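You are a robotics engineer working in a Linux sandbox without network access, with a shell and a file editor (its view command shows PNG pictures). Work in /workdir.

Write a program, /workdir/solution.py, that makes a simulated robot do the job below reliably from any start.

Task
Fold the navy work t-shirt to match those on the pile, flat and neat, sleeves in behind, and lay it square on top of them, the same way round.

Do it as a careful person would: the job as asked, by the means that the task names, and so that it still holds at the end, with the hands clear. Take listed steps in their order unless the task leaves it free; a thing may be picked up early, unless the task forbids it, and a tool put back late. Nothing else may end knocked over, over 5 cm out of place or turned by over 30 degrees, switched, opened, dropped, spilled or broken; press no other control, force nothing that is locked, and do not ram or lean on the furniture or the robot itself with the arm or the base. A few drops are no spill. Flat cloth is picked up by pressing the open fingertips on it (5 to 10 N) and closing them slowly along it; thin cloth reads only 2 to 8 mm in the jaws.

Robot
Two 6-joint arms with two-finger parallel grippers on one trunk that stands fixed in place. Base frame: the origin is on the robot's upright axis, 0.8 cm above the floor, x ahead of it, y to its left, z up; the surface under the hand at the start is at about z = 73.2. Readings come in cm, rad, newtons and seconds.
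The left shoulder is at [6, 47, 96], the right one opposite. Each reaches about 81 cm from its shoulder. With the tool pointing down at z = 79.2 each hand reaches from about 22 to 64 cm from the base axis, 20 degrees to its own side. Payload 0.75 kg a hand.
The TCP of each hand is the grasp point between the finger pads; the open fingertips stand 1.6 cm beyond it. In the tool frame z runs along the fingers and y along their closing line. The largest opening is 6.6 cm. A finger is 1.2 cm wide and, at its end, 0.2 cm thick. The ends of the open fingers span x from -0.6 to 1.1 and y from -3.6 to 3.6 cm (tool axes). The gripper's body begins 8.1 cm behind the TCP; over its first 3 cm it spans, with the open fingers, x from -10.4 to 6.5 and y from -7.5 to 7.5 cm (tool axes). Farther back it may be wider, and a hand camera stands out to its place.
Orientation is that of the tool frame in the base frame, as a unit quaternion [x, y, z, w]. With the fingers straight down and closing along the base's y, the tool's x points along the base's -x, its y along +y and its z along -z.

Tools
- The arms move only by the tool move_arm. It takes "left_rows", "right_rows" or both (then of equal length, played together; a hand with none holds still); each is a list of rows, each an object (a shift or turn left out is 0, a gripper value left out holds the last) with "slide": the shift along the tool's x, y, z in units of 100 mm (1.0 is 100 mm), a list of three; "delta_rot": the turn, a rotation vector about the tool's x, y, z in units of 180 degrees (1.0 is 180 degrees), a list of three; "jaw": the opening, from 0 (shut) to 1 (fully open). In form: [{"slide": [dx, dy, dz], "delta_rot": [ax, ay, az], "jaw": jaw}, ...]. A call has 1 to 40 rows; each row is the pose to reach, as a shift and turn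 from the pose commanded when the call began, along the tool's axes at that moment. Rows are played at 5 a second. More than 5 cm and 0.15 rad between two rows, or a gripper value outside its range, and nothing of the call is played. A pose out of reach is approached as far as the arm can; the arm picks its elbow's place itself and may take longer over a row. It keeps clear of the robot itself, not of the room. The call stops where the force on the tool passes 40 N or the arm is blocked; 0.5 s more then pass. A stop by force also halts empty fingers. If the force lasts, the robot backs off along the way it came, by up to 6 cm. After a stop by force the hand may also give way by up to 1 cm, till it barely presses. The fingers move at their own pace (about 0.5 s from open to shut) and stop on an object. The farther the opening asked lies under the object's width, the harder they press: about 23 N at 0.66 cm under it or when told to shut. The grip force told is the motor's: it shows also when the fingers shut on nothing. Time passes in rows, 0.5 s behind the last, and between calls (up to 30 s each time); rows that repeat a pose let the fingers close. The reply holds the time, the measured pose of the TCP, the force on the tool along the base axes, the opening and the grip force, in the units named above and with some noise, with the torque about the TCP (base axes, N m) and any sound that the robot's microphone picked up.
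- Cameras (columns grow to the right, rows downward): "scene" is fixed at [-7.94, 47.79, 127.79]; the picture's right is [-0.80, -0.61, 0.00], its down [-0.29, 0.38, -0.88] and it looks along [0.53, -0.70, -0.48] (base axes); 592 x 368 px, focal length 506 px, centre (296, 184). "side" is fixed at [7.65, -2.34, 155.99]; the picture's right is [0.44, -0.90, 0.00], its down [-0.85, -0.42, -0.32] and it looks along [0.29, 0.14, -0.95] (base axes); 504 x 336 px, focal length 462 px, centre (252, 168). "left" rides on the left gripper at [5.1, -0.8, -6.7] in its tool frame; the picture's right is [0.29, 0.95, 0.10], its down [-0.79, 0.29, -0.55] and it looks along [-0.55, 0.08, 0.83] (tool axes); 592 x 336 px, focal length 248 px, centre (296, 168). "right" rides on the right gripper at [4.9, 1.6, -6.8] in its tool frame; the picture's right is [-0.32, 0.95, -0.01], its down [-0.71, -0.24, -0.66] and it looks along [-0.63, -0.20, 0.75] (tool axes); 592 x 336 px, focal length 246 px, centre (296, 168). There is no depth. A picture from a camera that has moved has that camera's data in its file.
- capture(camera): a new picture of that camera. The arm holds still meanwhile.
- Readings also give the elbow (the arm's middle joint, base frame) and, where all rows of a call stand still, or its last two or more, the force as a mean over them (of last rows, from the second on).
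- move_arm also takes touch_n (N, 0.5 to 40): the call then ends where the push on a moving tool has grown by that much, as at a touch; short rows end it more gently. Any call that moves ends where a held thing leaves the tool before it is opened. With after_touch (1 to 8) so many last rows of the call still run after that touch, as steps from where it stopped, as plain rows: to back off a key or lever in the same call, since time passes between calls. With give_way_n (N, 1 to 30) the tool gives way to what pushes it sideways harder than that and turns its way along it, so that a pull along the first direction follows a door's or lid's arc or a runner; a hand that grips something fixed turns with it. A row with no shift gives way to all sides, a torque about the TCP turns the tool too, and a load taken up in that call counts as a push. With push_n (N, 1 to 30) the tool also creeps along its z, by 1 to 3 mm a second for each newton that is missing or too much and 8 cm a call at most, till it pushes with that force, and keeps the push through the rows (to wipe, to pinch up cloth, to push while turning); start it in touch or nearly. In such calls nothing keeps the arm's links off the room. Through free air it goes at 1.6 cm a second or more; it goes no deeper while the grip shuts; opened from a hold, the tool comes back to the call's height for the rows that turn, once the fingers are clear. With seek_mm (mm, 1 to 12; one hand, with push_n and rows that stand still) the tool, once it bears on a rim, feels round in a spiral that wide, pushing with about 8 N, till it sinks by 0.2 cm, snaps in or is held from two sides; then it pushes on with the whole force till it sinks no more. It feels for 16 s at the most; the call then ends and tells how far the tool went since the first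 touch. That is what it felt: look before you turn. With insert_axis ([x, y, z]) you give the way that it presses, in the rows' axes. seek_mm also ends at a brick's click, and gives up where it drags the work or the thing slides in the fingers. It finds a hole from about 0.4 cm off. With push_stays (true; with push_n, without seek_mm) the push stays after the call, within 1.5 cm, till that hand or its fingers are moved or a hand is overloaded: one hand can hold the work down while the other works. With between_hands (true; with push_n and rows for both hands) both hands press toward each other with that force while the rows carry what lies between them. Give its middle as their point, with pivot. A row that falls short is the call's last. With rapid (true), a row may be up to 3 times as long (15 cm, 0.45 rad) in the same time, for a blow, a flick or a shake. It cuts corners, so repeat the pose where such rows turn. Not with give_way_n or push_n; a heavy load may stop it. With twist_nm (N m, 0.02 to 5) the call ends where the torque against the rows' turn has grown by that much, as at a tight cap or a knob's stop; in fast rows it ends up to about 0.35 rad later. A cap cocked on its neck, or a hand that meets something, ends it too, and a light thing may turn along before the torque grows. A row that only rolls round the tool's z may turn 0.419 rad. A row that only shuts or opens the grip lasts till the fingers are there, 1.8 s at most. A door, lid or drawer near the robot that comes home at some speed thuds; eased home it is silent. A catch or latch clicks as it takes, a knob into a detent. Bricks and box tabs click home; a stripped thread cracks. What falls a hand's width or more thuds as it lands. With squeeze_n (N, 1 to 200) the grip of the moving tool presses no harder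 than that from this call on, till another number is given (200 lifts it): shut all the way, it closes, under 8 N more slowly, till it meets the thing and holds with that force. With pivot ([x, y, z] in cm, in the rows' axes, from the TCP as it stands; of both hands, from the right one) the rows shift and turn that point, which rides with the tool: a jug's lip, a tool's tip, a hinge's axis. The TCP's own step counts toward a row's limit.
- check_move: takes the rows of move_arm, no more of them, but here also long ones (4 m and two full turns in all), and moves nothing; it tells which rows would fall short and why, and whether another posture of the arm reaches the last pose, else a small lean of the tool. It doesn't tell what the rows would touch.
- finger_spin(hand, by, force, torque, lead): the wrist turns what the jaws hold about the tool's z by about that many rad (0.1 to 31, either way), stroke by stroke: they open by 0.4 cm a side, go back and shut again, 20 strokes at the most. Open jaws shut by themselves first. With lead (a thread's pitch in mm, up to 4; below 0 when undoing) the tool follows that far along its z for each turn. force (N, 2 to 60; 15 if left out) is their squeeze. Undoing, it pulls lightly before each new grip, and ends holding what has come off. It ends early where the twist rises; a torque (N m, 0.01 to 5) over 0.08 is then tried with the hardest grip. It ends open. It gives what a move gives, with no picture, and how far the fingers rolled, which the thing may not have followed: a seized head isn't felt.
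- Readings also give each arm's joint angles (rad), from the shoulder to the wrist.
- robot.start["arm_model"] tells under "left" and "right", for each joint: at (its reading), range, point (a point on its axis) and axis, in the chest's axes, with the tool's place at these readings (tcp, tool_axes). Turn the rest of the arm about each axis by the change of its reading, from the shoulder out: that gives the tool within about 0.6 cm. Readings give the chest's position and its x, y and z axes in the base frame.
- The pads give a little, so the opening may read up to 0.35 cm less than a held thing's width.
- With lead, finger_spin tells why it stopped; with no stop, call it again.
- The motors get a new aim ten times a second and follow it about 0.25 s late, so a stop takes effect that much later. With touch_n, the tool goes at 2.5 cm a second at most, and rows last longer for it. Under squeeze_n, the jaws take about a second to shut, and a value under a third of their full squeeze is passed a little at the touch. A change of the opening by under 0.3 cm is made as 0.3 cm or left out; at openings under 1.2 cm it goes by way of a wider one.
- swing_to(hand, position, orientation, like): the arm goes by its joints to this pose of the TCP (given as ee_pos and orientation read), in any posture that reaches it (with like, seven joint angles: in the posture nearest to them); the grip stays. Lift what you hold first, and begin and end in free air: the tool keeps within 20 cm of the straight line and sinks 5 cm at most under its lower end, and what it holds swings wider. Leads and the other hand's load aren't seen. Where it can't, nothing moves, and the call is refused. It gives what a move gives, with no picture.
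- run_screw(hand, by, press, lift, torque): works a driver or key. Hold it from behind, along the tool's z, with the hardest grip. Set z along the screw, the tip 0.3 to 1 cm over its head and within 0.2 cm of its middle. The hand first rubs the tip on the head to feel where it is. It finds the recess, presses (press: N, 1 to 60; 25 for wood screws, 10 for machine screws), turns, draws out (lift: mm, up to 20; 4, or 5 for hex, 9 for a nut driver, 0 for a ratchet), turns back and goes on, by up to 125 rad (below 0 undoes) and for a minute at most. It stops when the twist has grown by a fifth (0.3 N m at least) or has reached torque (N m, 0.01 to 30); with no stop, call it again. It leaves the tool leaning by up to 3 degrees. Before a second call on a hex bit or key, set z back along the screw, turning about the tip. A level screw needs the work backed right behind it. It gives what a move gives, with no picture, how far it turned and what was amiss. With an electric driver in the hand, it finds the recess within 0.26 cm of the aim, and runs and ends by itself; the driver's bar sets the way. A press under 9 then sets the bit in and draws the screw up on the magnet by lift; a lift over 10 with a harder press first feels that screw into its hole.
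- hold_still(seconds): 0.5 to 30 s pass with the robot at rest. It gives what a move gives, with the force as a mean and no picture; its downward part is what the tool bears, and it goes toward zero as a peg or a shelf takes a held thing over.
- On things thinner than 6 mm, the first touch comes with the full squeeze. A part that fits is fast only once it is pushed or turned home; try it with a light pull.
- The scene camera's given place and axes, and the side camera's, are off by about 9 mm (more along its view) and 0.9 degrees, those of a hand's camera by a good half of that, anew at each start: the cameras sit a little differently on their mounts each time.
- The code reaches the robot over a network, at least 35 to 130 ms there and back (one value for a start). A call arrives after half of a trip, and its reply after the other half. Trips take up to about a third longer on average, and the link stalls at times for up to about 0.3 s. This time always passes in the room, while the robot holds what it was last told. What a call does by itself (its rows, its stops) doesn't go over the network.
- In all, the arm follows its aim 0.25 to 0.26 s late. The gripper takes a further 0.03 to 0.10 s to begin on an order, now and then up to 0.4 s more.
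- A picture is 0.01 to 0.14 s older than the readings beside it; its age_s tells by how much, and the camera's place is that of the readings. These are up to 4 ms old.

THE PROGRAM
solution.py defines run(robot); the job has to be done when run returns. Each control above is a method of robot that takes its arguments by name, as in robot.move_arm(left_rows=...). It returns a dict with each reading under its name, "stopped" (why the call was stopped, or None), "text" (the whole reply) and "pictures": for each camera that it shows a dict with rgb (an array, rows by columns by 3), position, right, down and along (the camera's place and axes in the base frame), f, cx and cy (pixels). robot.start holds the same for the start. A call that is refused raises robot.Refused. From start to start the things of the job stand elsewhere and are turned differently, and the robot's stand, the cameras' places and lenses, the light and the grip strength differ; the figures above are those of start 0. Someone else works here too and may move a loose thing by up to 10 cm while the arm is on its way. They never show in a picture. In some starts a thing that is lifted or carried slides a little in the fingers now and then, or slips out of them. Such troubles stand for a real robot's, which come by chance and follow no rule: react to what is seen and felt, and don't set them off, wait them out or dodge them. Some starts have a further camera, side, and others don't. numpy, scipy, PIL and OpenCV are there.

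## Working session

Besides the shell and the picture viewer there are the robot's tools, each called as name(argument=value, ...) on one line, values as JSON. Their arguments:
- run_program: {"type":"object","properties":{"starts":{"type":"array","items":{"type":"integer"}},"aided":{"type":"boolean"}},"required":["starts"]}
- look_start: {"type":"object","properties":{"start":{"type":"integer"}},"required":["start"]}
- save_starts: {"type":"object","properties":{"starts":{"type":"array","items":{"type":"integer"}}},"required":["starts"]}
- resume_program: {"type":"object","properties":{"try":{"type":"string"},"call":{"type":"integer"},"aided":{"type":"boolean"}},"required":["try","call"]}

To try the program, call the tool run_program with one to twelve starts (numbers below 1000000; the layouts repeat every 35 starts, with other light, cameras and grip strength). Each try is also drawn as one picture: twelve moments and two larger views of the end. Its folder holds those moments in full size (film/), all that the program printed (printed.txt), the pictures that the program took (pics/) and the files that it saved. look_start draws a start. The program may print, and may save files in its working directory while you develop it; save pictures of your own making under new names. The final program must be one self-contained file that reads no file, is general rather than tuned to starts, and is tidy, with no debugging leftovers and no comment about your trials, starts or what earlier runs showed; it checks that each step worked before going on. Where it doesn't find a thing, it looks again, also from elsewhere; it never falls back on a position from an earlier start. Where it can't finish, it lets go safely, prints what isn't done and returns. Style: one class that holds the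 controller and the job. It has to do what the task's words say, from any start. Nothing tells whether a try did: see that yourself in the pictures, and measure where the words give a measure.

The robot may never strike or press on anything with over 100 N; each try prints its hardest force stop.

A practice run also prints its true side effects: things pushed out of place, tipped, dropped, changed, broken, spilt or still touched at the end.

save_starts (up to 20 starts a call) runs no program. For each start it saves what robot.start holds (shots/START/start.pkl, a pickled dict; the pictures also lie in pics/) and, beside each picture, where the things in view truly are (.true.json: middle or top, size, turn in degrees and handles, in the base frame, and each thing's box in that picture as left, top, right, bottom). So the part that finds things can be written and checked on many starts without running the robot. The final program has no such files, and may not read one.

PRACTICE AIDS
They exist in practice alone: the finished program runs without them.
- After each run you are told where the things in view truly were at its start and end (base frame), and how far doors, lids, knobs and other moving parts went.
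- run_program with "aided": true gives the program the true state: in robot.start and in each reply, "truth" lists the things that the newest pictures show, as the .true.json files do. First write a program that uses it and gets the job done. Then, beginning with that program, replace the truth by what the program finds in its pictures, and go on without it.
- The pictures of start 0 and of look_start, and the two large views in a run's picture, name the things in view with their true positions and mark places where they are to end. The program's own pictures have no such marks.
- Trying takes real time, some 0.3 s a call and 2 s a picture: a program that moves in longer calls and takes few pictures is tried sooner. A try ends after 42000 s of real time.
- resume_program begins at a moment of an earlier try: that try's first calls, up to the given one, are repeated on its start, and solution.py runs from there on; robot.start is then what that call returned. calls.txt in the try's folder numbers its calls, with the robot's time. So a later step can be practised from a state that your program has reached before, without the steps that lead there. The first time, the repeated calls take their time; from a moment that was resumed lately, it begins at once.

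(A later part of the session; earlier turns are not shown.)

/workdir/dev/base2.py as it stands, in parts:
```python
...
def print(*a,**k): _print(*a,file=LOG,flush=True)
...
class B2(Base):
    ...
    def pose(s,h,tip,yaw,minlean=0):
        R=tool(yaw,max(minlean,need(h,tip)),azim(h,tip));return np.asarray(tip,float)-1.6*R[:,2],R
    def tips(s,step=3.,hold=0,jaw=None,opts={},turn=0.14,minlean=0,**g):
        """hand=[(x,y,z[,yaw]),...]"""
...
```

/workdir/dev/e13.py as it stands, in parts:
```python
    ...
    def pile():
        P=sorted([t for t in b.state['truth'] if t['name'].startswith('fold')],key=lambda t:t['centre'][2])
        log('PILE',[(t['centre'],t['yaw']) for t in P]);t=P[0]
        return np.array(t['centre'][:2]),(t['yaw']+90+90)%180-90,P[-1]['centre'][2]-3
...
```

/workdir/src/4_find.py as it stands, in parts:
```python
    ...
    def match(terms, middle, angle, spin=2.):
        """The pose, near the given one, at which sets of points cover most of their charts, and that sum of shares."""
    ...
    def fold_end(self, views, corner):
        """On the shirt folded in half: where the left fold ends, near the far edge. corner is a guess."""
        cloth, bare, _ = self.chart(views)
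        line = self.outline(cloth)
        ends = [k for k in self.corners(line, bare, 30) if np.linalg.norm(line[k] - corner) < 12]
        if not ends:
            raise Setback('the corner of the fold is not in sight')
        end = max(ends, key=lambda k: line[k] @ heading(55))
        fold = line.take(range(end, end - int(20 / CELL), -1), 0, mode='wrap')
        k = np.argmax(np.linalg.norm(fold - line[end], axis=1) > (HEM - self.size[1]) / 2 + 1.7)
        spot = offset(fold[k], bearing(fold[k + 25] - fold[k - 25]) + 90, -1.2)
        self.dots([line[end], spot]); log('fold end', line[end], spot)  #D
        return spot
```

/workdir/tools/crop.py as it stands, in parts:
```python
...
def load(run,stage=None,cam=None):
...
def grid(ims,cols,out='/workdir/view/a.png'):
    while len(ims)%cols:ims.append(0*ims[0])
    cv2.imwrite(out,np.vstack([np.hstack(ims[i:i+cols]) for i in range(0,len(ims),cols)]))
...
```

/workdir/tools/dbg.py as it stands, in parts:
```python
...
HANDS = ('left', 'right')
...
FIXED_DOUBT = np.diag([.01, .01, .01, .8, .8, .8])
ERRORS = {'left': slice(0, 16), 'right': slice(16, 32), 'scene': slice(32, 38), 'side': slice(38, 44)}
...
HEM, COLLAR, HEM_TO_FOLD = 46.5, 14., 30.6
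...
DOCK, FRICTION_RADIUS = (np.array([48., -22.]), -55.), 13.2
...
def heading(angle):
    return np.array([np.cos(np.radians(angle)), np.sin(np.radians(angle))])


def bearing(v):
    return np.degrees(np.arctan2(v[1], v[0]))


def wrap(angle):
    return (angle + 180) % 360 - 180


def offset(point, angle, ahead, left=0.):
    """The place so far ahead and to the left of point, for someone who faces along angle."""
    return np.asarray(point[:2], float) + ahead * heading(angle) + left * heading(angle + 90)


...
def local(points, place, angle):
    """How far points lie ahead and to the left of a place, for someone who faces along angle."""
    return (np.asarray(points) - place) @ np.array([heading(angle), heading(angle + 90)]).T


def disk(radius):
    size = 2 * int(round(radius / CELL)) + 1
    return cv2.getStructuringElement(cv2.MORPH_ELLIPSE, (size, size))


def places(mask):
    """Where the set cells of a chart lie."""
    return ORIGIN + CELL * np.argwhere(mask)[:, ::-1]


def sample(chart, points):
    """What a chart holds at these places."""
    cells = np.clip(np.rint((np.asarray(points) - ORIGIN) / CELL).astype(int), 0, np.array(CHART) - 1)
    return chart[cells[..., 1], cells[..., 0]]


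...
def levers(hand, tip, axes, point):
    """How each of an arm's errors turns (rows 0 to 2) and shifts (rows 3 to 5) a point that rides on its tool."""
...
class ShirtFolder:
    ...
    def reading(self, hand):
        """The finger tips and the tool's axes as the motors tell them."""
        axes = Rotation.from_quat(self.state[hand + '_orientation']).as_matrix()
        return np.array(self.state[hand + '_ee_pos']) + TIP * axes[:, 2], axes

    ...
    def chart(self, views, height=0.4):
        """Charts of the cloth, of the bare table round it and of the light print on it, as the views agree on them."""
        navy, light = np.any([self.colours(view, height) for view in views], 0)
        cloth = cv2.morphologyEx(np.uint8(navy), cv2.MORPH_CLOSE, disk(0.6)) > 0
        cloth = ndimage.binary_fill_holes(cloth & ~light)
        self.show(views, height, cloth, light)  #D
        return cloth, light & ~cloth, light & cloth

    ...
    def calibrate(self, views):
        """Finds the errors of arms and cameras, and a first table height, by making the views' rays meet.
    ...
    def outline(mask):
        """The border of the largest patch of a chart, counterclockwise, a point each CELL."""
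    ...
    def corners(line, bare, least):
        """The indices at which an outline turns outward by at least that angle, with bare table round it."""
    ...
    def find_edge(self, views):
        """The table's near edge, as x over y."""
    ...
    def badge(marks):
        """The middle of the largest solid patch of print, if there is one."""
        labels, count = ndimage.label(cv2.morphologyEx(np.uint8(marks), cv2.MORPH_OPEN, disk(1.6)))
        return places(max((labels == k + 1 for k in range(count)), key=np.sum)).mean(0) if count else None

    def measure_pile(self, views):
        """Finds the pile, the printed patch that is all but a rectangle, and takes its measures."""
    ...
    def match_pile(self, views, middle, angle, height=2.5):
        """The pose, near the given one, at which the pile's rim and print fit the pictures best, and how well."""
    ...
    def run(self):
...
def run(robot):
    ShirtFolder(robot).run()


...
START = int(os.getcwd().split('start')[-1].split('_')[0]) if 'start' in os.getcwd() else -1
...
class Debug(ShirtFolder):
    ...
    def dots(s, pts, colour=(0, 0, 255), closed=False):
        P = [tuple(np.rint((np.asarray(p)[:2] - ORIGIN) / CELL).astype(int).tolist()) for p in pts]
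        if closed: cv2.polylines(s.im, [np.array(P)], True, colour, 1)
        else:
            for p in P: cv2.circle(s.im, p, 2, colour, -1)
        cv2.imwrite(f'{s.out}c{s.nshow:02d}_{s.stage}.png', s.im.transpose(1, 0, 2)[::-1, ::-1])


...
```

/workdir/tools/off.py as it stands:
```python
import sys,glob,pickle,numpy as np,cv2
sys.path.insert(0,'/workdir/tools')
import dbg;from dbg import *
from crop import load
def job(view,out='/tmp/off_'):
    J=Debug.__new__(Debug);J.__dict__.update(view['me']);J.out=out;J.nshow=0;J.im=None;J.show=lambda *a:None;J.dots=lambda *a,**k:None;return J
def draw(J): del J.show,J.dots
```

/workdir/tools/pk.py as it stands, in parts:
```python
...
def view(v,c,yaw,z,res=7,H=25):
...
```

```bash
cd /workdir && cat src/9_debug.py; cat runs/063_start404/pics/008_left.json; ls runs/063_start404/pics | grep png | tr '\n' ' '
```

```text
import os, pickle, time, traceback, json
np.set_printoptions(precision=2, suppress=True, linewidth=160)
LIVE = '/runs/' in os.getcwd() or 'mock' in os.getcwd()
LOG = open('log.txt', 'w') if LIVE else None
def log(*a): print(*a, file=LOG, flush=True)
START = int(os.getcwd().split('start')[-1].split('_')[0]) if 'start' in os.getcwd() else -1
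_V = json.load(open('/workdir/src/var.json')) if os.path.exists('/workdir/src/var.json') else {}
VAR = {**_V.get('all', {}), **_V.get(str(START), {})}
def var(name, default): return VAR.get(name, default)


class Tap:
    def __init__(s, robot): s.r = robot; s.start = robot.start; s.Refused = robot.Refused; s.n = 0; s.things = {}; s.see(robot.start)
    def see(s, r):
        for t in sorted(r.get('truth') or [], key=lambda t: t.get('centre', [0, 0, 0])[2]): s.things[t['name'][:4]] = t
        low = sorted([t for t in r.get('truth') or [] if t['name'][:4] == 'fold'], key=lambda t: t['centre'][2])
        if len(low) > 1: s.things['low'] = low[0]
    def __getattr__(s, k):
        def f(**kw):
            r = getattr(s.r, k)(**kw); s.n += 1; s.see(r); return r
        return f


class Debug(ShirtFolder):
    def __init__(s, robot):
        s.t0 = time.time(); s.views = []; s.nshow = 0; s.stage = ''; s.im = None; s.out = ''
        super().__init__(Tap(robot))
    def mark(s, name):
        s.stage = name; log(f'=== {name} t={s.state["time_s"]:.1f} real={time.time()-s.t0:.0f} #{s.robot.n}')
        if var('stop', '') == name: raise KeyboardInterrupt
    def rep(s, what, hands):
        o = f"[{time.time()-s.t0:5.0f} t={s.state['time_s']:.1f} #{s.robot.n}] {s.state['stopped'] or ''}"
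        for h in hands:
            o += f" | {h[0]} {(s.tip(h)-s.table*UP).round(1)} e={(-s.lag(h)).round(1)} ln={np.degrees(np.arccos(min(1,-s.aim[h][1][2,2]))):.0f} F={np.round(s.state[h+'_force']).astype(int)} w={s.state[h+'_gripper_width']}/{s.state[h+'_grip_force']:.0f}"
        log(' '.join(o.split()))
    def keep(s, view, cam):
        view.update(cam=cam, n=s.robot.n, stage=s.stage, things=dict(s.robot.things))
        os.makedirs('v', exist_ok=True)
        pickle.dump(dict(view={k: v for k, v in view.items() if k != 'rgb'}, me={k: v for k, v in vars(s).items() if k not in ('robot', 'state', 'views', 'im')}), open(f'v/{s.robot.n:03d}_{cam}.pkl', 'wb'))
    def spy(s, *cams):
        for c in cams or ('side',):
            if c in s.robot.start['pictures']: s.shoot(c)
    def truth(s, shirt=1):
        t = s.robot.things.get('navy', {}) if shirt else {}; p = s.robot.things.get('fold', {})
        log('truth', *[f'{k}={t[k]}'.replace(', ', ',') for k in t if k not in ('name', 'box')], 'pile', p.get('centre'), p.get('yaw', -90) + 90, 'low', *s.robot.things.get('low', {}).get('centre', ()), s.robot.things.get('low', {}).get('yaw', -90) + 90)
    def show(s, views, height, cloth, light):
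        S = W = 0
        for v in views[-4:]:
            im = s.flatten(v, np.float32(v['rgb']), height); n, l = s.colours(v, height)
            if l.sum() < 50: continue
            w = (n | l) / (1 + (((np.indices(n.shape)[::-1].transpose(1, 2, 0) * CELL + ORIGIN - v['position'][:2]) ** 2).sum(2) / 200)) ** 6 + 1e-9 * (im.sum(2) > 0)
            S = S + im / np.median(im[l][::9], 0) * w[..., None]; W = W + w
        im = np.uint8(255 * np.clip(1.5 * S / (W + 1e-20)[..., None], 0, 1))[..., ::-1].copy()
        im[cloth & ~ndimage.binary_erosion(cloth)] = (0, 200, 0)
        s.im = im; s.nshow += 1; s.dots([])
    def dots(s, pts, colour=(0, 0, 255), closed=False):
        P = [tuple(np.rint((np.asarray(p)[:2] - ORIGIN) / CELL).astype(int).tolist()) for p in pts]
        if closed: cv2.polylines(s.im, [np.array(P)], True, colour, 1)
        else:
            for p in P: cv2.circle(s.im, p, 2, colour, -1)
        cv2.imwrite(f'{s.out}c{s.nshow:02d}_{s.stage}.png', s.im.transpose(1, 0, 2)[::-1, ::-1])


def run(robot):
    job = Debug(robot); log('VAR', VAR)
    try: job.run()
    except KeyboardInterrupt: pass
    except Exception: log(traceback.format_exc()); raise
{"position": [30.38, 37.76, 124.12], "right": [0.4529, 0.8857, -0.1023], "down": [0.7741, -0.3336, 0.5381], "along": [0.4425, -0.3228, -0.8366], "f": 237.0, "cx": 296.0, "cy": 168.0, "age_s": 0.036}000_left.png 000_right.png 000_scene.png 000_side.png 002_left.png 004_right.png 005_scene.png 006_side.png 008_left.png 010_left.png 012_left.png 015_left.png 017_left.png 019_left.png 021_right.png 024_right.png 026_right.png 028_right.png 030_right.png 033_right.png 
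```

```bash
cd /workdir && cat > tools/fin.py <<'E'
# views of a final-build run, recalibrated offline (needs shots/START/start.pkl or any start for the mount)
import sys,glob,json,pickle,os
sys.path.insert(0,'/workdir/tools')
from off import *
def views(run):
    s=run.split('start')[1];st=pickle.load(open(f'/workdir/shots/{s}/start.pkl','rb'))
    J=Debug.__new__(Debug);J.state=st;J.errors=np.zeros(44);J.table=74.;J.sent={h:J.reading(h) for h in HANDS}
    J.out='/tmp/off_';J.nshow=0;J.im=None;J.stage='x';J.show=lambda *a:None;J.dots=lambda *a,**k:None
    M={}
    for h in HANDS:
        p=st['pictures'][h];tip,A=J.reading(h);C=np.array([p['right'],p['down'],p['along']]).T;M[h]=C.T@A,C.T@(tip-np.array(p['position']))
    V=[]
    for f in sorted(glob.glob(f'/workdir/runs/{run}/pics/*.png')):
        n,cam=os.path.basename(f)[:-4].split('_')
        if n=='000':continue
        v=json.load(open(f[:-3]+'json'));v['rgb']=cv2.imread(f)[...,::-1].copy();v['position']=np.array(v['position']);v['n']=int(n);v['cam']=cam
        v['levers']=np.zeros((6,44))
        if cam in HANDS:
            C=np.array([v['right'],v['down'],v['along']]).T
            v['levers'][:,ERRORS[cam]]=levers(cam,v['position']+C@M[cam][1],C@M[cam][0],v['position'])
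        else: v['levers'][:,ERRORS[cam]]=FIXED_DOUBT
        V.append(v)
    H=[v for v in V if v['cam'] in HANDS];F=[v for v in V if v['cam'] not in HANDS]
    c=f'/workdir/runs/{run}/cal.pkl'
    if os.path.exists(c): J.errors,J.table=pickle.load(open(c,'rb'))
    else: assert J.calibrate(H[:14]+F[:2]);pickle.dump((J.errors,J.table),open(c,'wb'))
    J.edge=J.find_edge(H[:14]);J.measure_pile(H[1:2]+H[8:14]);J.home=J.pile;J.height=3.7
    return J,H[14:]
E
python3 - <<'E'
import sys
sys.path.insert(0,'/workdir/tools')
from fin import *
J,V=views('063_start407');print(J.table,J.pile,J.size,[v['n'] for v in V])
draw(J)
W=[v for v in V if v['n'] in (99,100)]
corner=offset((32,-5),14,35.5,HEM/2)
cloth,bare,_=J.chart(W);line=J.outline(cloth)
span=8
b,a=line-np.roll(line,span,0),np.roll(line,-span,0)-line;turn=wrap(bearing(a.T)-bearing(b.T))
m=np.linalg.norm(line-corner,axis=1)<12;print(corner,turn[m].max(),line[m][turn[m].argmax()])
J.dots([corner]);J.dots(line[J.corners(line,bare,30)],(0,255,255))
im=cv2.imread('/tmp/off_c01_x.png');cv2.imwrite('/workdir/view/a.png',cv2.resize(im[40:380,150:600],None,fx=2.4,fy=2.4))
E
```

```text
calibrated 1234 inliers 0.90
pile (array([ 47.27, -30.72]), np.float64(-5.194427490234375)) [36.02 27.85] [-0.35 -0.44] 188
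74.58655378771178 (array([ 47.27, -30.72]), np.float64(-5.194427490234375)) [36.02 27.85] [56, 58, 59, 62, 63, 65, 66, 80, 81, 83, 84, 86, 87, 99, 100, 103, 104, 106, 107, 115]
[60.82 26.15] 31.391572529083845 [59.75 26.14]
```

View /workdir/view/a.png

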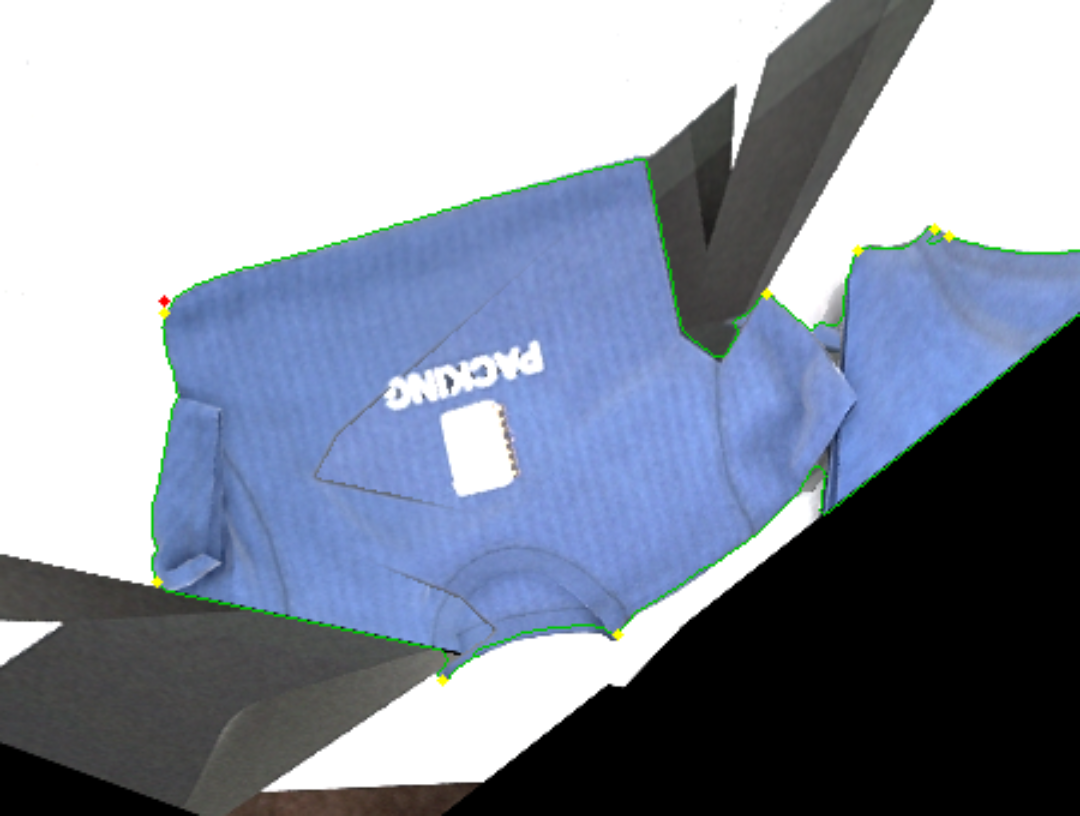

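save_starts(starts=[400,401,402,403,405,406,408,409,410,411])

```text
shots/400: start.pkl, pics/000_scene.true.json, pics/000_right.true.json, pics/000_left.true.json, pics/000_side.true.json
shots/401: start.pkl, pics/000_scene.true.json, pics/000_right.true.json, pics/000_left.true.json, pics/000_side.true.json
shots/402: start.pkl, pics/000_scene.true.json, pics/000_right.true.json, pics/000_left.true.json, pics/000_side.true.json
shots/403: start.pkl, pics/000_scene.true.json, pics/000_right.true.json, pics/000_left.true.json, pics/000_side.true.json
shots/405: start.pkl, pics/000_scene.true.json, pics/000_right.true.json, pics/000_left.true.json, pics/000_side.true.json
shots/406: start.pkl, pics/000_scene.true.json, pics/000_right.true.json, pics/000_left.true.json, pics/000_side.true.json
shots/408: start.pkl, pics/000_scene.true.json, pics/000_right.true.json, pics/000_left.true.json, pics/000_side.true.json
shots/409: start.pkl, pics/000_scene.true.json, pics/000_right.true.json, pics/000_left.true.json, pics/000_side.true.json
shots/410: start.pkl, pics/000_scene.true.json, pics/000_right.true.json, pics/000_left.true.json, pics/000_side.true.json
shots/411: start.pkl, pics/000_scene.true.json, pics/000_right.true.json, pics/000_left.true.json, pics/000_side.true.json
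```

```bash
cd /workdir && cat tools/edges.py tools/pk.py | head -70; cat > /tmp/t.py <<'E'
import sys
sys.path.insert(0,'/workdir/tools')
from off import *
corner=offset((32,-5),14,35.5,HEM/2);R=[]
for d in sorted(glob.glob('/workdir/runs/0[56]*_start*')):
    r=d.split('/')[-1]
    if r[:3] not in('052','057','058','061','062'):continue
    try: A=load(r,'sides',['left','right'])
    except Exception: continue
    if len(A)<2: continue
    J=job(A[0]);cloth,bare,_=J.chart(A[:2]);line=J.outline(cloth)
    b,a=line-np.roll(line,8,0),np.roll(line,-8,0)-line;turn=wrap(bearing(a.T)-bearing(b.T))
    E=[max([k for k in J.corners(line,bare,t) if np.linalg.norm(line[k]-corner)<12],key=lambda k:line[k]@heading(55)) for t in (30,17)]
    R.append((round(turn[E[0]]),r[:3]+r[9:],round(np.linalg.norm(line[E[0]]-line[E[1]]),1),(line[E[0]]-corner).round(1).tolist()))
R.sort();print(len(R),R[:8],[r for r in R if r[2]>0]);print(np.percentile([r[3] for r in R],(0,50,100),axis=0))
E
python3 /tmp/t.py
```

```text
# edges.py RUN [stage]: packet edges in the true pile frame (box is +-18.6, +-14.3), from the hand camera
import sys,glob,re,os
sys.path.insert(0,'/workdir/tools')
from off import *
np.set_printoptions(precision=1,suppress=True,sign=' ',linewidth=200)
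def edges(J,V,c,yaw,h):
    cloth,bare,marks=J.chart(V,h);line=J.outline(cloth);line=line[sample(cv2.dilate(np.uint8(bare),disk(1.0)),line)>0];p=local(line,c,yaw)
    def med(m,k): return np.median(p[m,k]) if m.sum()>2 else np.nan
    x,y=p.T;o=[med((abs(x-a)<3)&(y*s>8)&(y*s<20),1) for s in (1,-1) for a in (10,0,-11)]+[med((abs(y-a)<3)&(x<-10),0) for a in (9,-9)]+[x[(abs(y-a)<5)&(x<25)].max(initial=0) or np.nan for a in (7,-7)]
    m,a,f=J.match([(marks,J.print)],c,yaw,0.7)
    return np.r_[o,local(m,c,yaw),a-yaw]
rows=[];print('      left(col mid fold)  right(col mid fold) bottom(l r) tips(l r) print x y a | believed pile - true')
for d in sorted(glob.glob(f'/workdir/runs/{sys.argv[1]}_start*'),key=lambda d:int(d.split('start')[1])):
    st=sys.argv[2] if len(sys.argv)>2 else 'check'
    V=load(d.split('/')[-1],st,['right'])
    V=V[:2] if os.environ.get('FIRST') else V[-(2 if st[:5]=='check' else 1):]
    if not V: continue
    J=job(V[0]);p=V[-1]['things']['fold'];c=np.array(p['centre'][:2]);yaw=p['yaw']+90
    e=np.r_[edges(J,V,c,yaw,p['centre'][2]+(0.3 if st=='fetch' else 2.2)-J.table),local(J.pile[0],c,yaw),J.pile[1]-yaw];rows.append(e)
    print(d.split('start')[1].rjust(4),' '.join('%5.1f'%x for x in e),re.sub(r"[{}' ]",'',open(d+'/log.txt').readline()[4:-1]))
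print('mean',' '.join('%5.1f'%x for x in np.nanmedian(rows,0)));print(' std',' '.join('%5.1f'%x for x in np.nanstd(rows,0)))
# pk.py cols RUN:STAGE:CAM[:index] ... : packet seen from above in the true pile's frame, with the pile's true box
import sys,cv2,numpy as np
sys.path.insert(0,'/workdir/tools')
from crop import load,grid
from scipy.spatial.transform import Rotation
def view(v,c,yaw,z,res=7,H=25):
    me=v['me'];ch=v['levers']@me['errors'];ax=Rotation.from_rotvec(ch[:3]).apply([v['right'],v['down'],v['along']])
    K=np.array([[v['f'],0,v['cx']],[0,v['f'],v['cy']],[0,0,1]]);a=np.radians(yaw)
    u=np.array([np.cos(a),np.sin(a),0]);w=np.array([-np.sin(a),np.cos(a),0])
    P=np.c_[-w/res,-u/res,np.r_[c[:2],z]+H*(u+w)-v['position']-ch[3:]]
    im=cv2.warpPerspective(v['rgb'],K@ax@P,(2*H*res,2*H*res),flags=cv2.INTER_CUBIC|cv2.WARP_INVERSE_MAP)
    im=np.uint8(np.clip(im[...,::-1]*(330/np.percentile(v['rgb'].reshape(-1,3),90,axis=0)[::-1]),0,255)).copy()
    cv2.rectangle(im,(int((H-14.3)*res),int((H-18.6)*res)),(int((H+14.3)*res),int((H+18.6)*res)),(0,0,255),1)
    return im
if __name__=='__main__':
    ims=[]
    for s in sys.argv[2:]:
        r,st,c,*i=s.split(':');V=load(r.replace('_','_start',1),st,[c])
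        if not V:continue
        v=V[int(i[0]) if i else -1];p=v['things']['fold']
        im=view(v,np.array(p['centre']),p['yaw']+90,p['centre'][2]+2.2);cv2.putText(im,r+' '+c,(2,12),0,0.45,(0,0,255),1);ims.append(im)
    grid(ims,int(sys.argv[1]))
56 [(36, '062325', np.float64(0.0), [-0.8, -0.2]), (37, '062313', np.float64(0.0), [-0.4, 0.7]), (38, '061342', np.float64(0.0), [-0.5, 0.4]), (39, '058341', np.float64(0.0), [0.3, -0.5]), (40, '052309', np.float64(0.0), [-0.3, 0.4]), (41, '052318', np.float64(0.0), [0.4, -0.8]), (41, '058347', np.float64(0.0), [-0.4, 0.1]), (42, '052313', np.float64(0.0), [0.3, 0.2])] []
[[-1.6  -4.4 ]
 [-0.35  0.2 ]
 [ 0.8   1.4 ]]
```

```bash
cd /workdir && sed -i 's/self.corners(line, bare, 30) if np.linalg.norm(line\[k\] - corner) < 12/self.corners(line, bare, 17) if np.linalg.norm(line[k] - corner) < 12/' src/4_find.py && ls runs/063_start400; cat > tools/finpk.py <<'E'
# finpk.py RUN "start x y z yaw;..." : packet at the end of final-build runs in the true pile's frame
import sys
sys.path.insert(0,'/workdir/tools')
from fin import *
import pk;from crop import grid
dbg.log=lambda *a:None
def edges(J,V,c,yaw,h):
    cloth,bare,marks=J.chart(V,h);line=J.outline(cloth);line=line[sample(cv2.dilate(np.uint8(bare),disk(1.0)),line)>0];p=local(line,c,yaw)
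    def med(m,k): return np.median(p[m,k]) if m.sum()>2 else np.nan
    x,y=p.T;o=[med((abs(x-a)<3)&(y*s>8)&(y*s<20),1) for s in (1,-1) for a in (10,0,-11)]+[med((abs(y-a)<3)&(x<-10),0) for a in (9,-9)]+[x[(abs(y-a)<5)&(x<25)].max(initial=0) or np.nan for a in (7,-7)]
    m,a,f=J.match([(marks,J.print)],c,yaw,0.7)
    return np.r_[o,local(m,c,yaw),a-yaw]
ims=[];print('      left(col mid fold)  right(col mid fold) bottom(l r) tips(l r) print x y a')
for t in sys.argv[2].split(';'):
    s,*p=t.split();p=np.array(p,float);J,V=views(f'{sys.argv[1]}_start{s}');v=V[-1];v['me']={'errors':J.errors}
    print(s.rjust(4),' '.join('%5.1f'%x for x in edges(J,[v],p[:2],p[3]+90,p[2]+2.2-J.table)))
    im=pk.view(v,p,p[3]+90,p[2]+2.2);cv2.putText(im,s,(2,12),0,0.45,(0,0,255),1);ims.append(im)
grid(ims,4)
E
python3 tools/finpk.py 063 "400 52.0 -39.2 77.3 -95;401 39.5 -33 77.4 -87;402 54 -29.8 76.2 -89;403 48.1 -43.2 77 -90;405 56.5 -35.3 76.2 -108;406 49.6 -54.8 77.4 -98;408 45.1 -46.4 76.6 -106;409 48.2 -49.1 76.2 -99;410 48.8 -36.3 77 -80;411 42 -40.4 76 -88"
```

```text
calls.txt
film
film.png
pics
printed.txt
solution.py
      left(col mid fold)  right(col mid fold) bottom(l r) tips(l r) print x y a
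 400   nan   nan  14.3 -13.1 -14.0 -15.4 -18.5 -17.8  17.3  16.9   0.7   1.2  -2.0
 401  12.9  12.6  12.5 -15.0 -14.2 -14.1 -19.8 -18.9  16.8  16.5   0.3   0.8  -1.3
 402  14.2  14.3  13.4 -14.0 -13.6 -13.7 -19.9 -18.7  17.1  17.5   1.5   1.4  -1.2
 403  14.2  14.5  14.0 -13.2 -13.2 -13.0   nan -16.9  15.5  17.4   0.3   0.6   6.9
 405  15.2  14.8  13.6 -14.3 -14.3 -15.0 -17.5 -17.8  17.7  18.5   2.8   1.3  -1.3
 406  14.5   nan  13.6 -13.2 -13.9 -14.3 -19.6 -17.9  18.2  18.7   1.2   1.0   6.4
 408  14.3  14.6  15.7 -13.9 -13.4 -13.1 -17.4 -18.3  18.7  16.4   0.9   3.7  -6.9
 409  13.7   nan  13.2 -14.2 -13.7 -13.9 -17.8 -18.0  17.3  17.1   2.3  -0.4  -1.8
 410   nan   nan  13.4 -13.4 -13.4 -14.6 -17.5 -17.5  18.5  18.9   2.6   0.9   0.5
 411  14.8  13.9  12.8 -14.1 -14.2 -15.2 -17.4 -17.9  18.3  17.6   1.2   1.7   1.0
```

View /workdir/view/a.png

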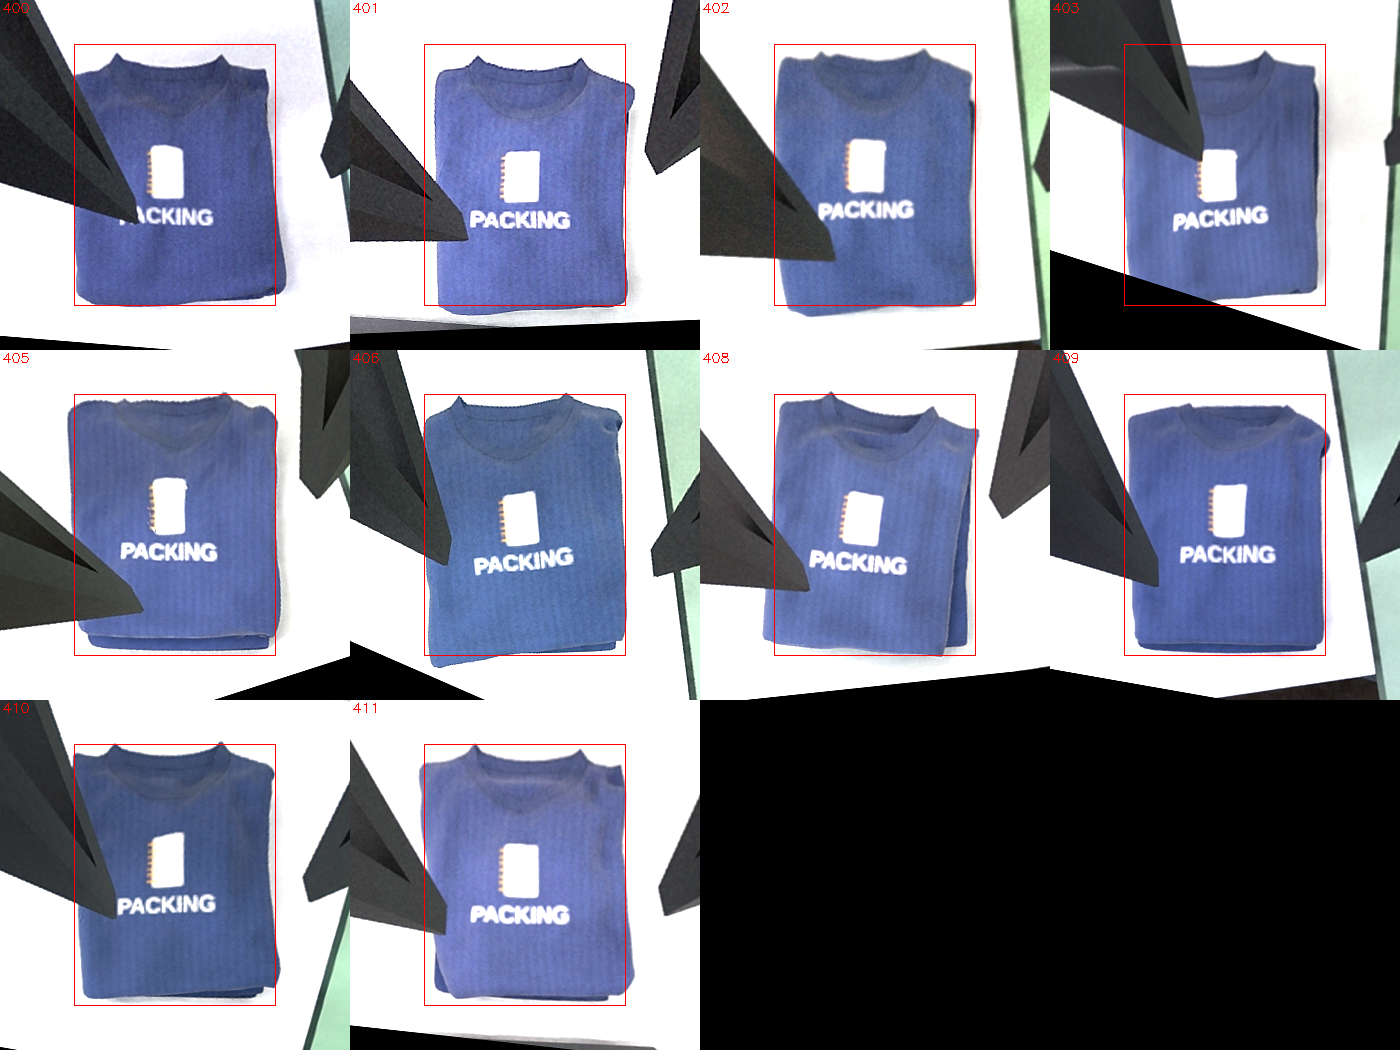

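```bash
cd /workdir && python3 - <<'E'
import sys
sys.path.insert(0,'/workdir/tools')
from fin import *
import pk;from crop import grid
dbg.log=lambda *a:None
ims=[]
for s in (408,405,411):
    J,V=views(f'063_start{s}')
    k=max(i for i,v in enumerate(V) if v['cam']=='left');W=[v for v in V[k+1:]][2:]
    print(s,[v['n'] for v in W]);pose=DOCK
    for v in W[:1]+W[-3:]:
        c,_,m=J.chart([v],5.5);b=J.badge(m)
        *pose,f=J.match_pile([v],b if b is not None else pose[0],pose[1]+(12 if v['n']>W[1]['n'] else 0),5.3);v['me']={'errors':J.errors}
        im=pk.view(v,pose[0],pose[1],J.table+5.3);cv2.putText(im,f"{s} {v['n']} {pose[0].round()} {pose[1]:.0f}",(2,12),0,0.45,(0,0,255),1);ims.append(im)
grid(ims,4)
E
```

```text
408 [158, 160, 167, 173]
405 [153, 155, 162]
411 [148, 150, 157, 163, 169, 175]
```

View /workdir/view/a.png

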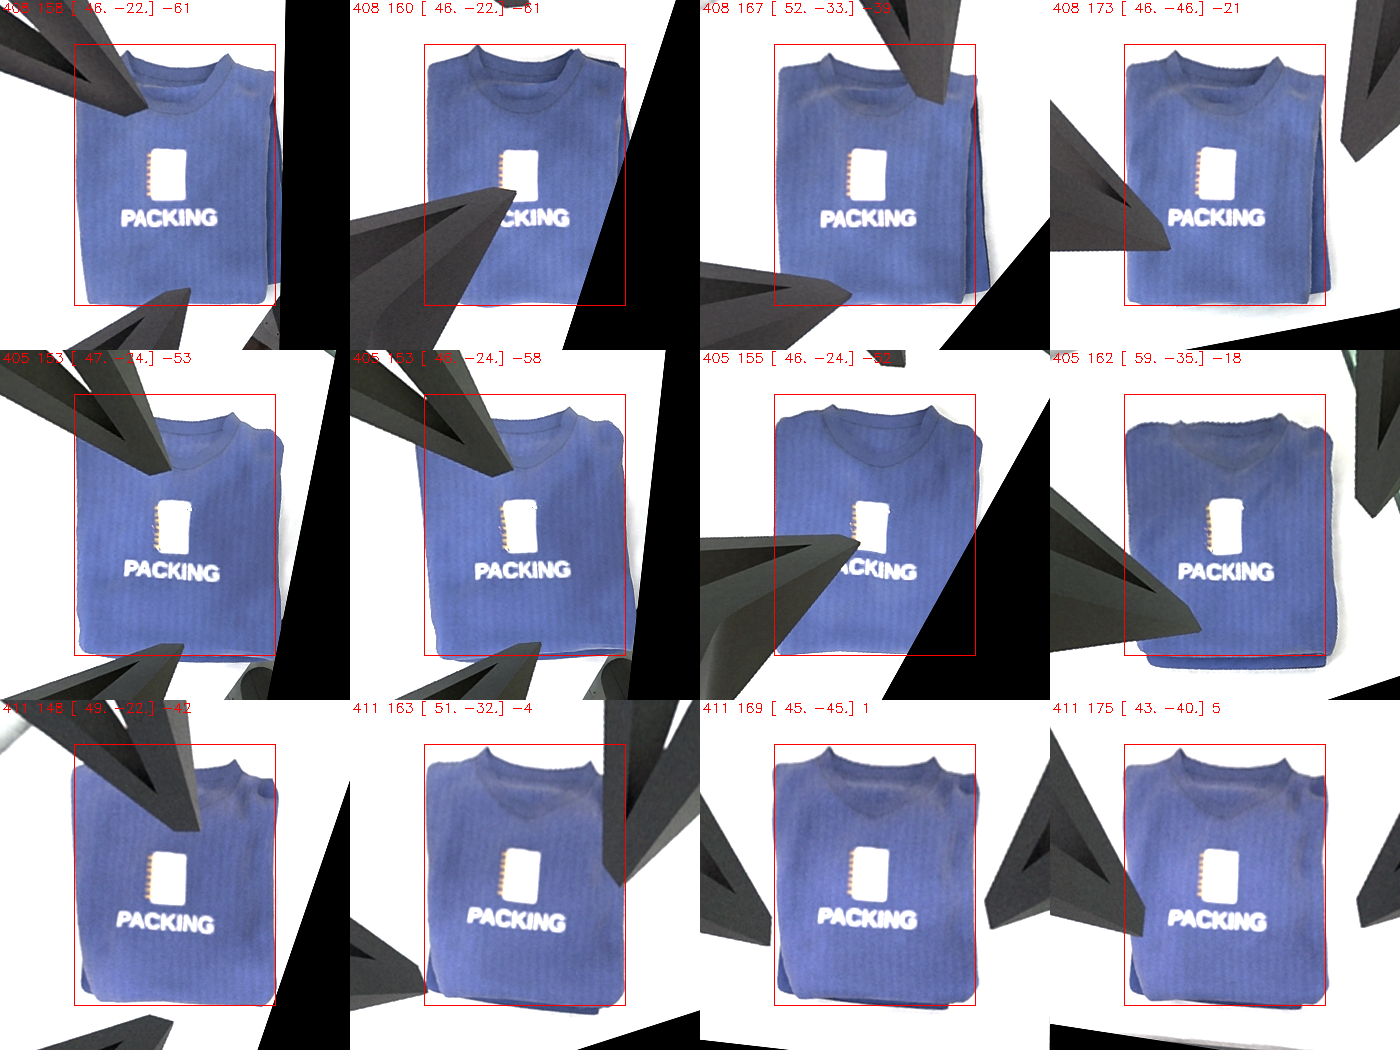

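```bash
cd /workdir && python3 - <<'E'
import sys
sys.path.insert(0,'/workdir/tools')
from fin import *
import pk;from crop import grid
dbg.log=lambda *a:None
J,V=views('063_start408');print([(v['n'],v['cam'][0]) for v in V][12:],J.size,J.pile)
k=[i for i,v in enumerate(V) if v['cam']=='left'][-1]
v=V[k-1];*pose,f=J.match_pile([v],*DOCK,2.5);print(v['n'],pose,f)
ims=[]
for v,z in zip(V[k-1:k]+V[k+1:k+5],(3.5,3.5,3.5,5.3,5.3)):
    v['me']={'errors':J.errors};im=pk.view(v,pose[0],pose[1],J.table+z,8,28);cv2.putText(im,f"{v['n']}",(2,12),0,0.45,(0,0,255),1);ims.append(im)
grid(ims,3)
E
```

```text
[(102, 'l'), (103, 'r'), (106, 'r'), (116, 'r'), (122, 'r'), (126, 'l'), (127, 'r'), (130, 'r'), (158, 'r'), (160, 'r'), (167, 'r'), (173, 'r')] [36.63 27.84] (array([ 46.19, -45.41]), np.float64(-19.536651611328125))
122 [array([ 45.9 , -21.55]), np.float64(-61.3)] 0.9207036
```

View /workdir/view/a.png

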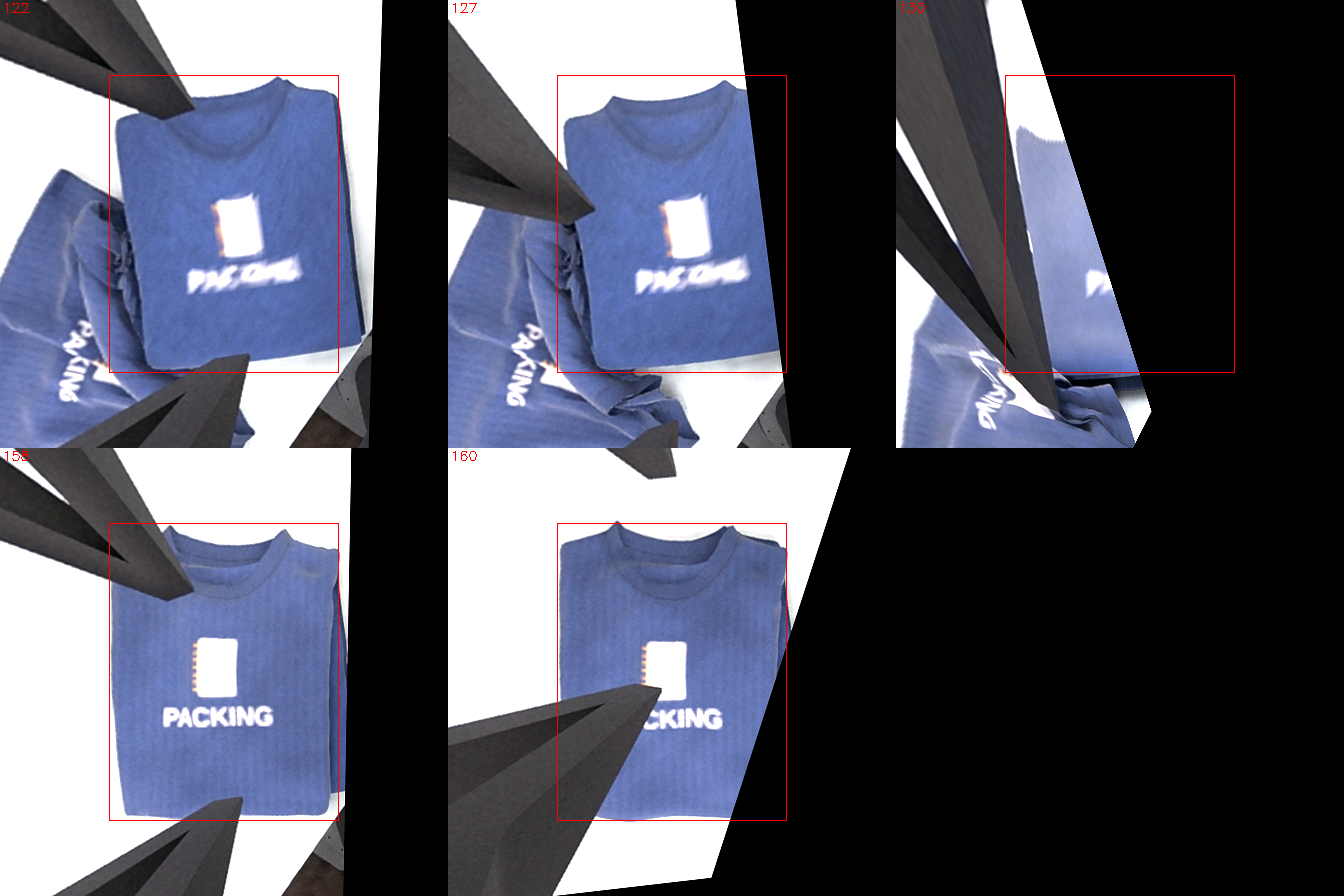

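```bash
cd /workdir; cat > /tmp/prep.py <<'E'
import sys
sys.path.insert(0,'/workdir/tools')
from off import *
D=[]
for d in sorted(glob.glob('/workdir/runs/0[456]*_start*')):
    r=d.split('/')[-1]
    if r[:3] not in('049','052','057','058','061','062'):continue
    try: F=load(r,'fetch',['right']);S=load(r,'survey',['left','right']);A=load(r,'sides',['right'])
    except Exception as e: continue
    if not F or len(A)<2 or 'fold' not in F[-1]['things'] or 'fold' not in S[-1]['things']: continue
    D.append((r,S[1:2]+S[-6:],F[-1],A[1]))
pickle.dump(D,open('/tmp/pile.pkl','wb'));print(len(D))
E
python3 /tmp/prep.py; cat > /tmp/t.py <<'E'
import sys
sys.path.insert(0,'/workdir/tools')
from off import *
from multiprocessing import Pool
dbg.log=lambda *a:None
D=pickle.load(open('/tmp/pile.pkl','rb'))
def err(pose,v):
    p=v['things']['fold'];return [*local(pose[0],p['centre'][:2],p['yaw']+90),pose[1]-p['yaw']-90]
def f(i):
    r,S,F,A=D[i];J=job(F);o=err(J.home,S[-1]);now=A['me']['pile'];o+=err(now,F)
    o+=err(J.match([(J.chart([F],2.5)[2],J.print)],*now,0.7),F)
    best=max(S,key=lambda v:sample(J.chart([v],J.height)[2],J.home[0]+J.print@np.array([heading(J.home[1]),heading(J.home[1]+90)])).mean())
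    for W in (S,[best]):
        spots=local(places(J.chart(W,J.height)[2])[::4],*J.home);T=spots[np.all(abs(spots)<10,1)]
        o+=err(J.match([(J.chart([F],J.height)[2],T)],*now,0.7),F)
    T=F['things'];o+=[T['low']['yaw']-T['fold']['yaw'] if 'low' in T else np.nan]
    return o
R=np.array(Pool(2).map(f,range(len(D))))
print('survey | now | print2.5 | print true h all | best view | low-top')
for n,x in(('mean',np.nanmean(R,0)),('std',np.nanstd(R,0)),('min',np.nanmin(R,0)),('max',np.nanmax(R,0))):print('%4s'%n,' '.join('%5.1f'%v+' |'*(k%3==2) for k,v in enumerate(x)))
E
time python3 /tmp/t.py
```

```text
67
survey | now | print2.5 | print true h all | best view | low-top
mean  -0.6  -0.2  -0.7 |  -0.4  -0.3   0.5 |  -0.6   0.3  -1.0 |  -0.4  -0.3  -0.7 |  -0.4  -0.2  -0.8 |  -0.2
 std   0.4   0.3   1.0 |   0.4   0.5   1.5 |   0.4   0.6   1.8 |   0.4   0.5   1.3 |   0.4   0.5   1.4 |   1.0
 min  -1.8  -1.0  -2.6 |  -1.2  -1.4  -3.4 |  -1.4  -0.7  -6.8 |  -1.3  -1.4  -3.6 |  -1.4  -1.3  -5.0 |  -2.0
 max   0.5   0.8   1.3 |   0.7   1.2   4.1 |   0.5   1.8   3.3 |   0.5   1.2   2.8 |   0.6   1.1   3.2 |   3.0
real	0m55.472s
user	1m32.816s
sys	0m9.360s
```

```bash
cd /workdir && cat > /tmp/t.py <<'E'
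import sys
sys.path.insert(0,'/workdir/tools')
from fin import *
from multiprocessing import Pool
dbg.log=lambda *a:None
D=pickle.load(open('/tmp/pile.pkl','rb'))
def err(pose,v):
    p=v['things']['fold'];return [*local(pose[0],p['centre'][:2],p['yaw']+90),pose[1]-p['yaw']-90]
def slant(J,V,pose,h,span=25):
    cloth,bare,_=J.chart(V,h);line=J.outline(cloth);ok=sample(cv2.dilate(np.uint8(bare),disk(1)),line)>0
    p=local(line,*pose);ok&=(abs((abs(p)-J.size/2).max(1))<2.5)&(p[:,0]<J.size[0]/2-5)
    d=(np.roll(p,-span,0)-p)[ndimage.minimum_filter1d(ok,span,mode='wrap',origin=-(span//2))]
    a=(bearing(d.T)+45)%90-45;a=a[abs(a)<12]
    return (np.median(a) if len(a)>10 else np.nan),len(a)
def f(i):
    r,S,F,A=D[i];J=job(F);now=A['me']['pile'];o=err(now,F)
    spots=local(places(J.chart(S,J.height)[2])[::4],*J.home);T=spots[np.all(abs(spots)<10,1)]
    m=J.chart([F],J.height)[2];q=J.match([(m,T)],*now,0.7);o+=err(q,F)
    a,n=slant(J,[F],q[:2],2.5);o+=err((q[0],q[1]+a),F)
    o+=err(((q[0]+now[0])/2,(q[1]+now[1])/2),F)+err((q[0],q[1]+a/2),F)+err((q[0],np.nanmedian([q[1]+a,q[1],now[1]])),F)+[n]
    return o
R=np.array(Pool(2).map(f,range(len(D))))
print('now | print | edges | now+print | print+edges | median3')
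for n,x in(('mean',np.nanmean(R,0)),('std',np.nanstd(R,0)),('min',np.nanmin(R,0)),('max',np.nanmax(R,0))):print('%4s'%n,' '.join('%5.1f'%v+' |'*(k%3==2) for k,v in enumerate(x)))
print(np.isnan(R[:,8]).sum())
E
time python3 /tmp/t.py
```

```text
now | print | edges | now+print | print+edges | median3
mean  -0.4  -0.3   0.5 |  -0.4  -0.3  -0.7 |  -0.4  -0.3  -0.6 |  -0.4  -0.3  -0.1 |  -0.4  -0.3  -0.7 |  -0.4  -0.3  -0.3 | 186.2
 std   0.4   0.5   1.5 |   0.4   0.5   1.3 |   0.4   0.5   1.0 |   0.4   0.5   1.2 |   0.4   0.5   0.9 |   0.4   0.5   1.0 |  41.1
 min  -1.2  -1.4  -3.4 |  -1.3  -1.4  -3.6 |  -1.3  -1.4  -2.7 |  -1.2  -1.4  -3.5 |  -1.3  -1.4  -2.6 |  -1.3  -1.4  -3.4 |  79.0
 max   0.7   1.2   4.1 |   0.5   1.2   2.8 |   0.5   1.2   1.4 |   0.6   1.1   2.3 |   0.5   1.2   1.1 |   0.5   1.2   1.4 | 234.0
0
real	0m24.771s
user	0m39.880s
sys	0m5.417s
```

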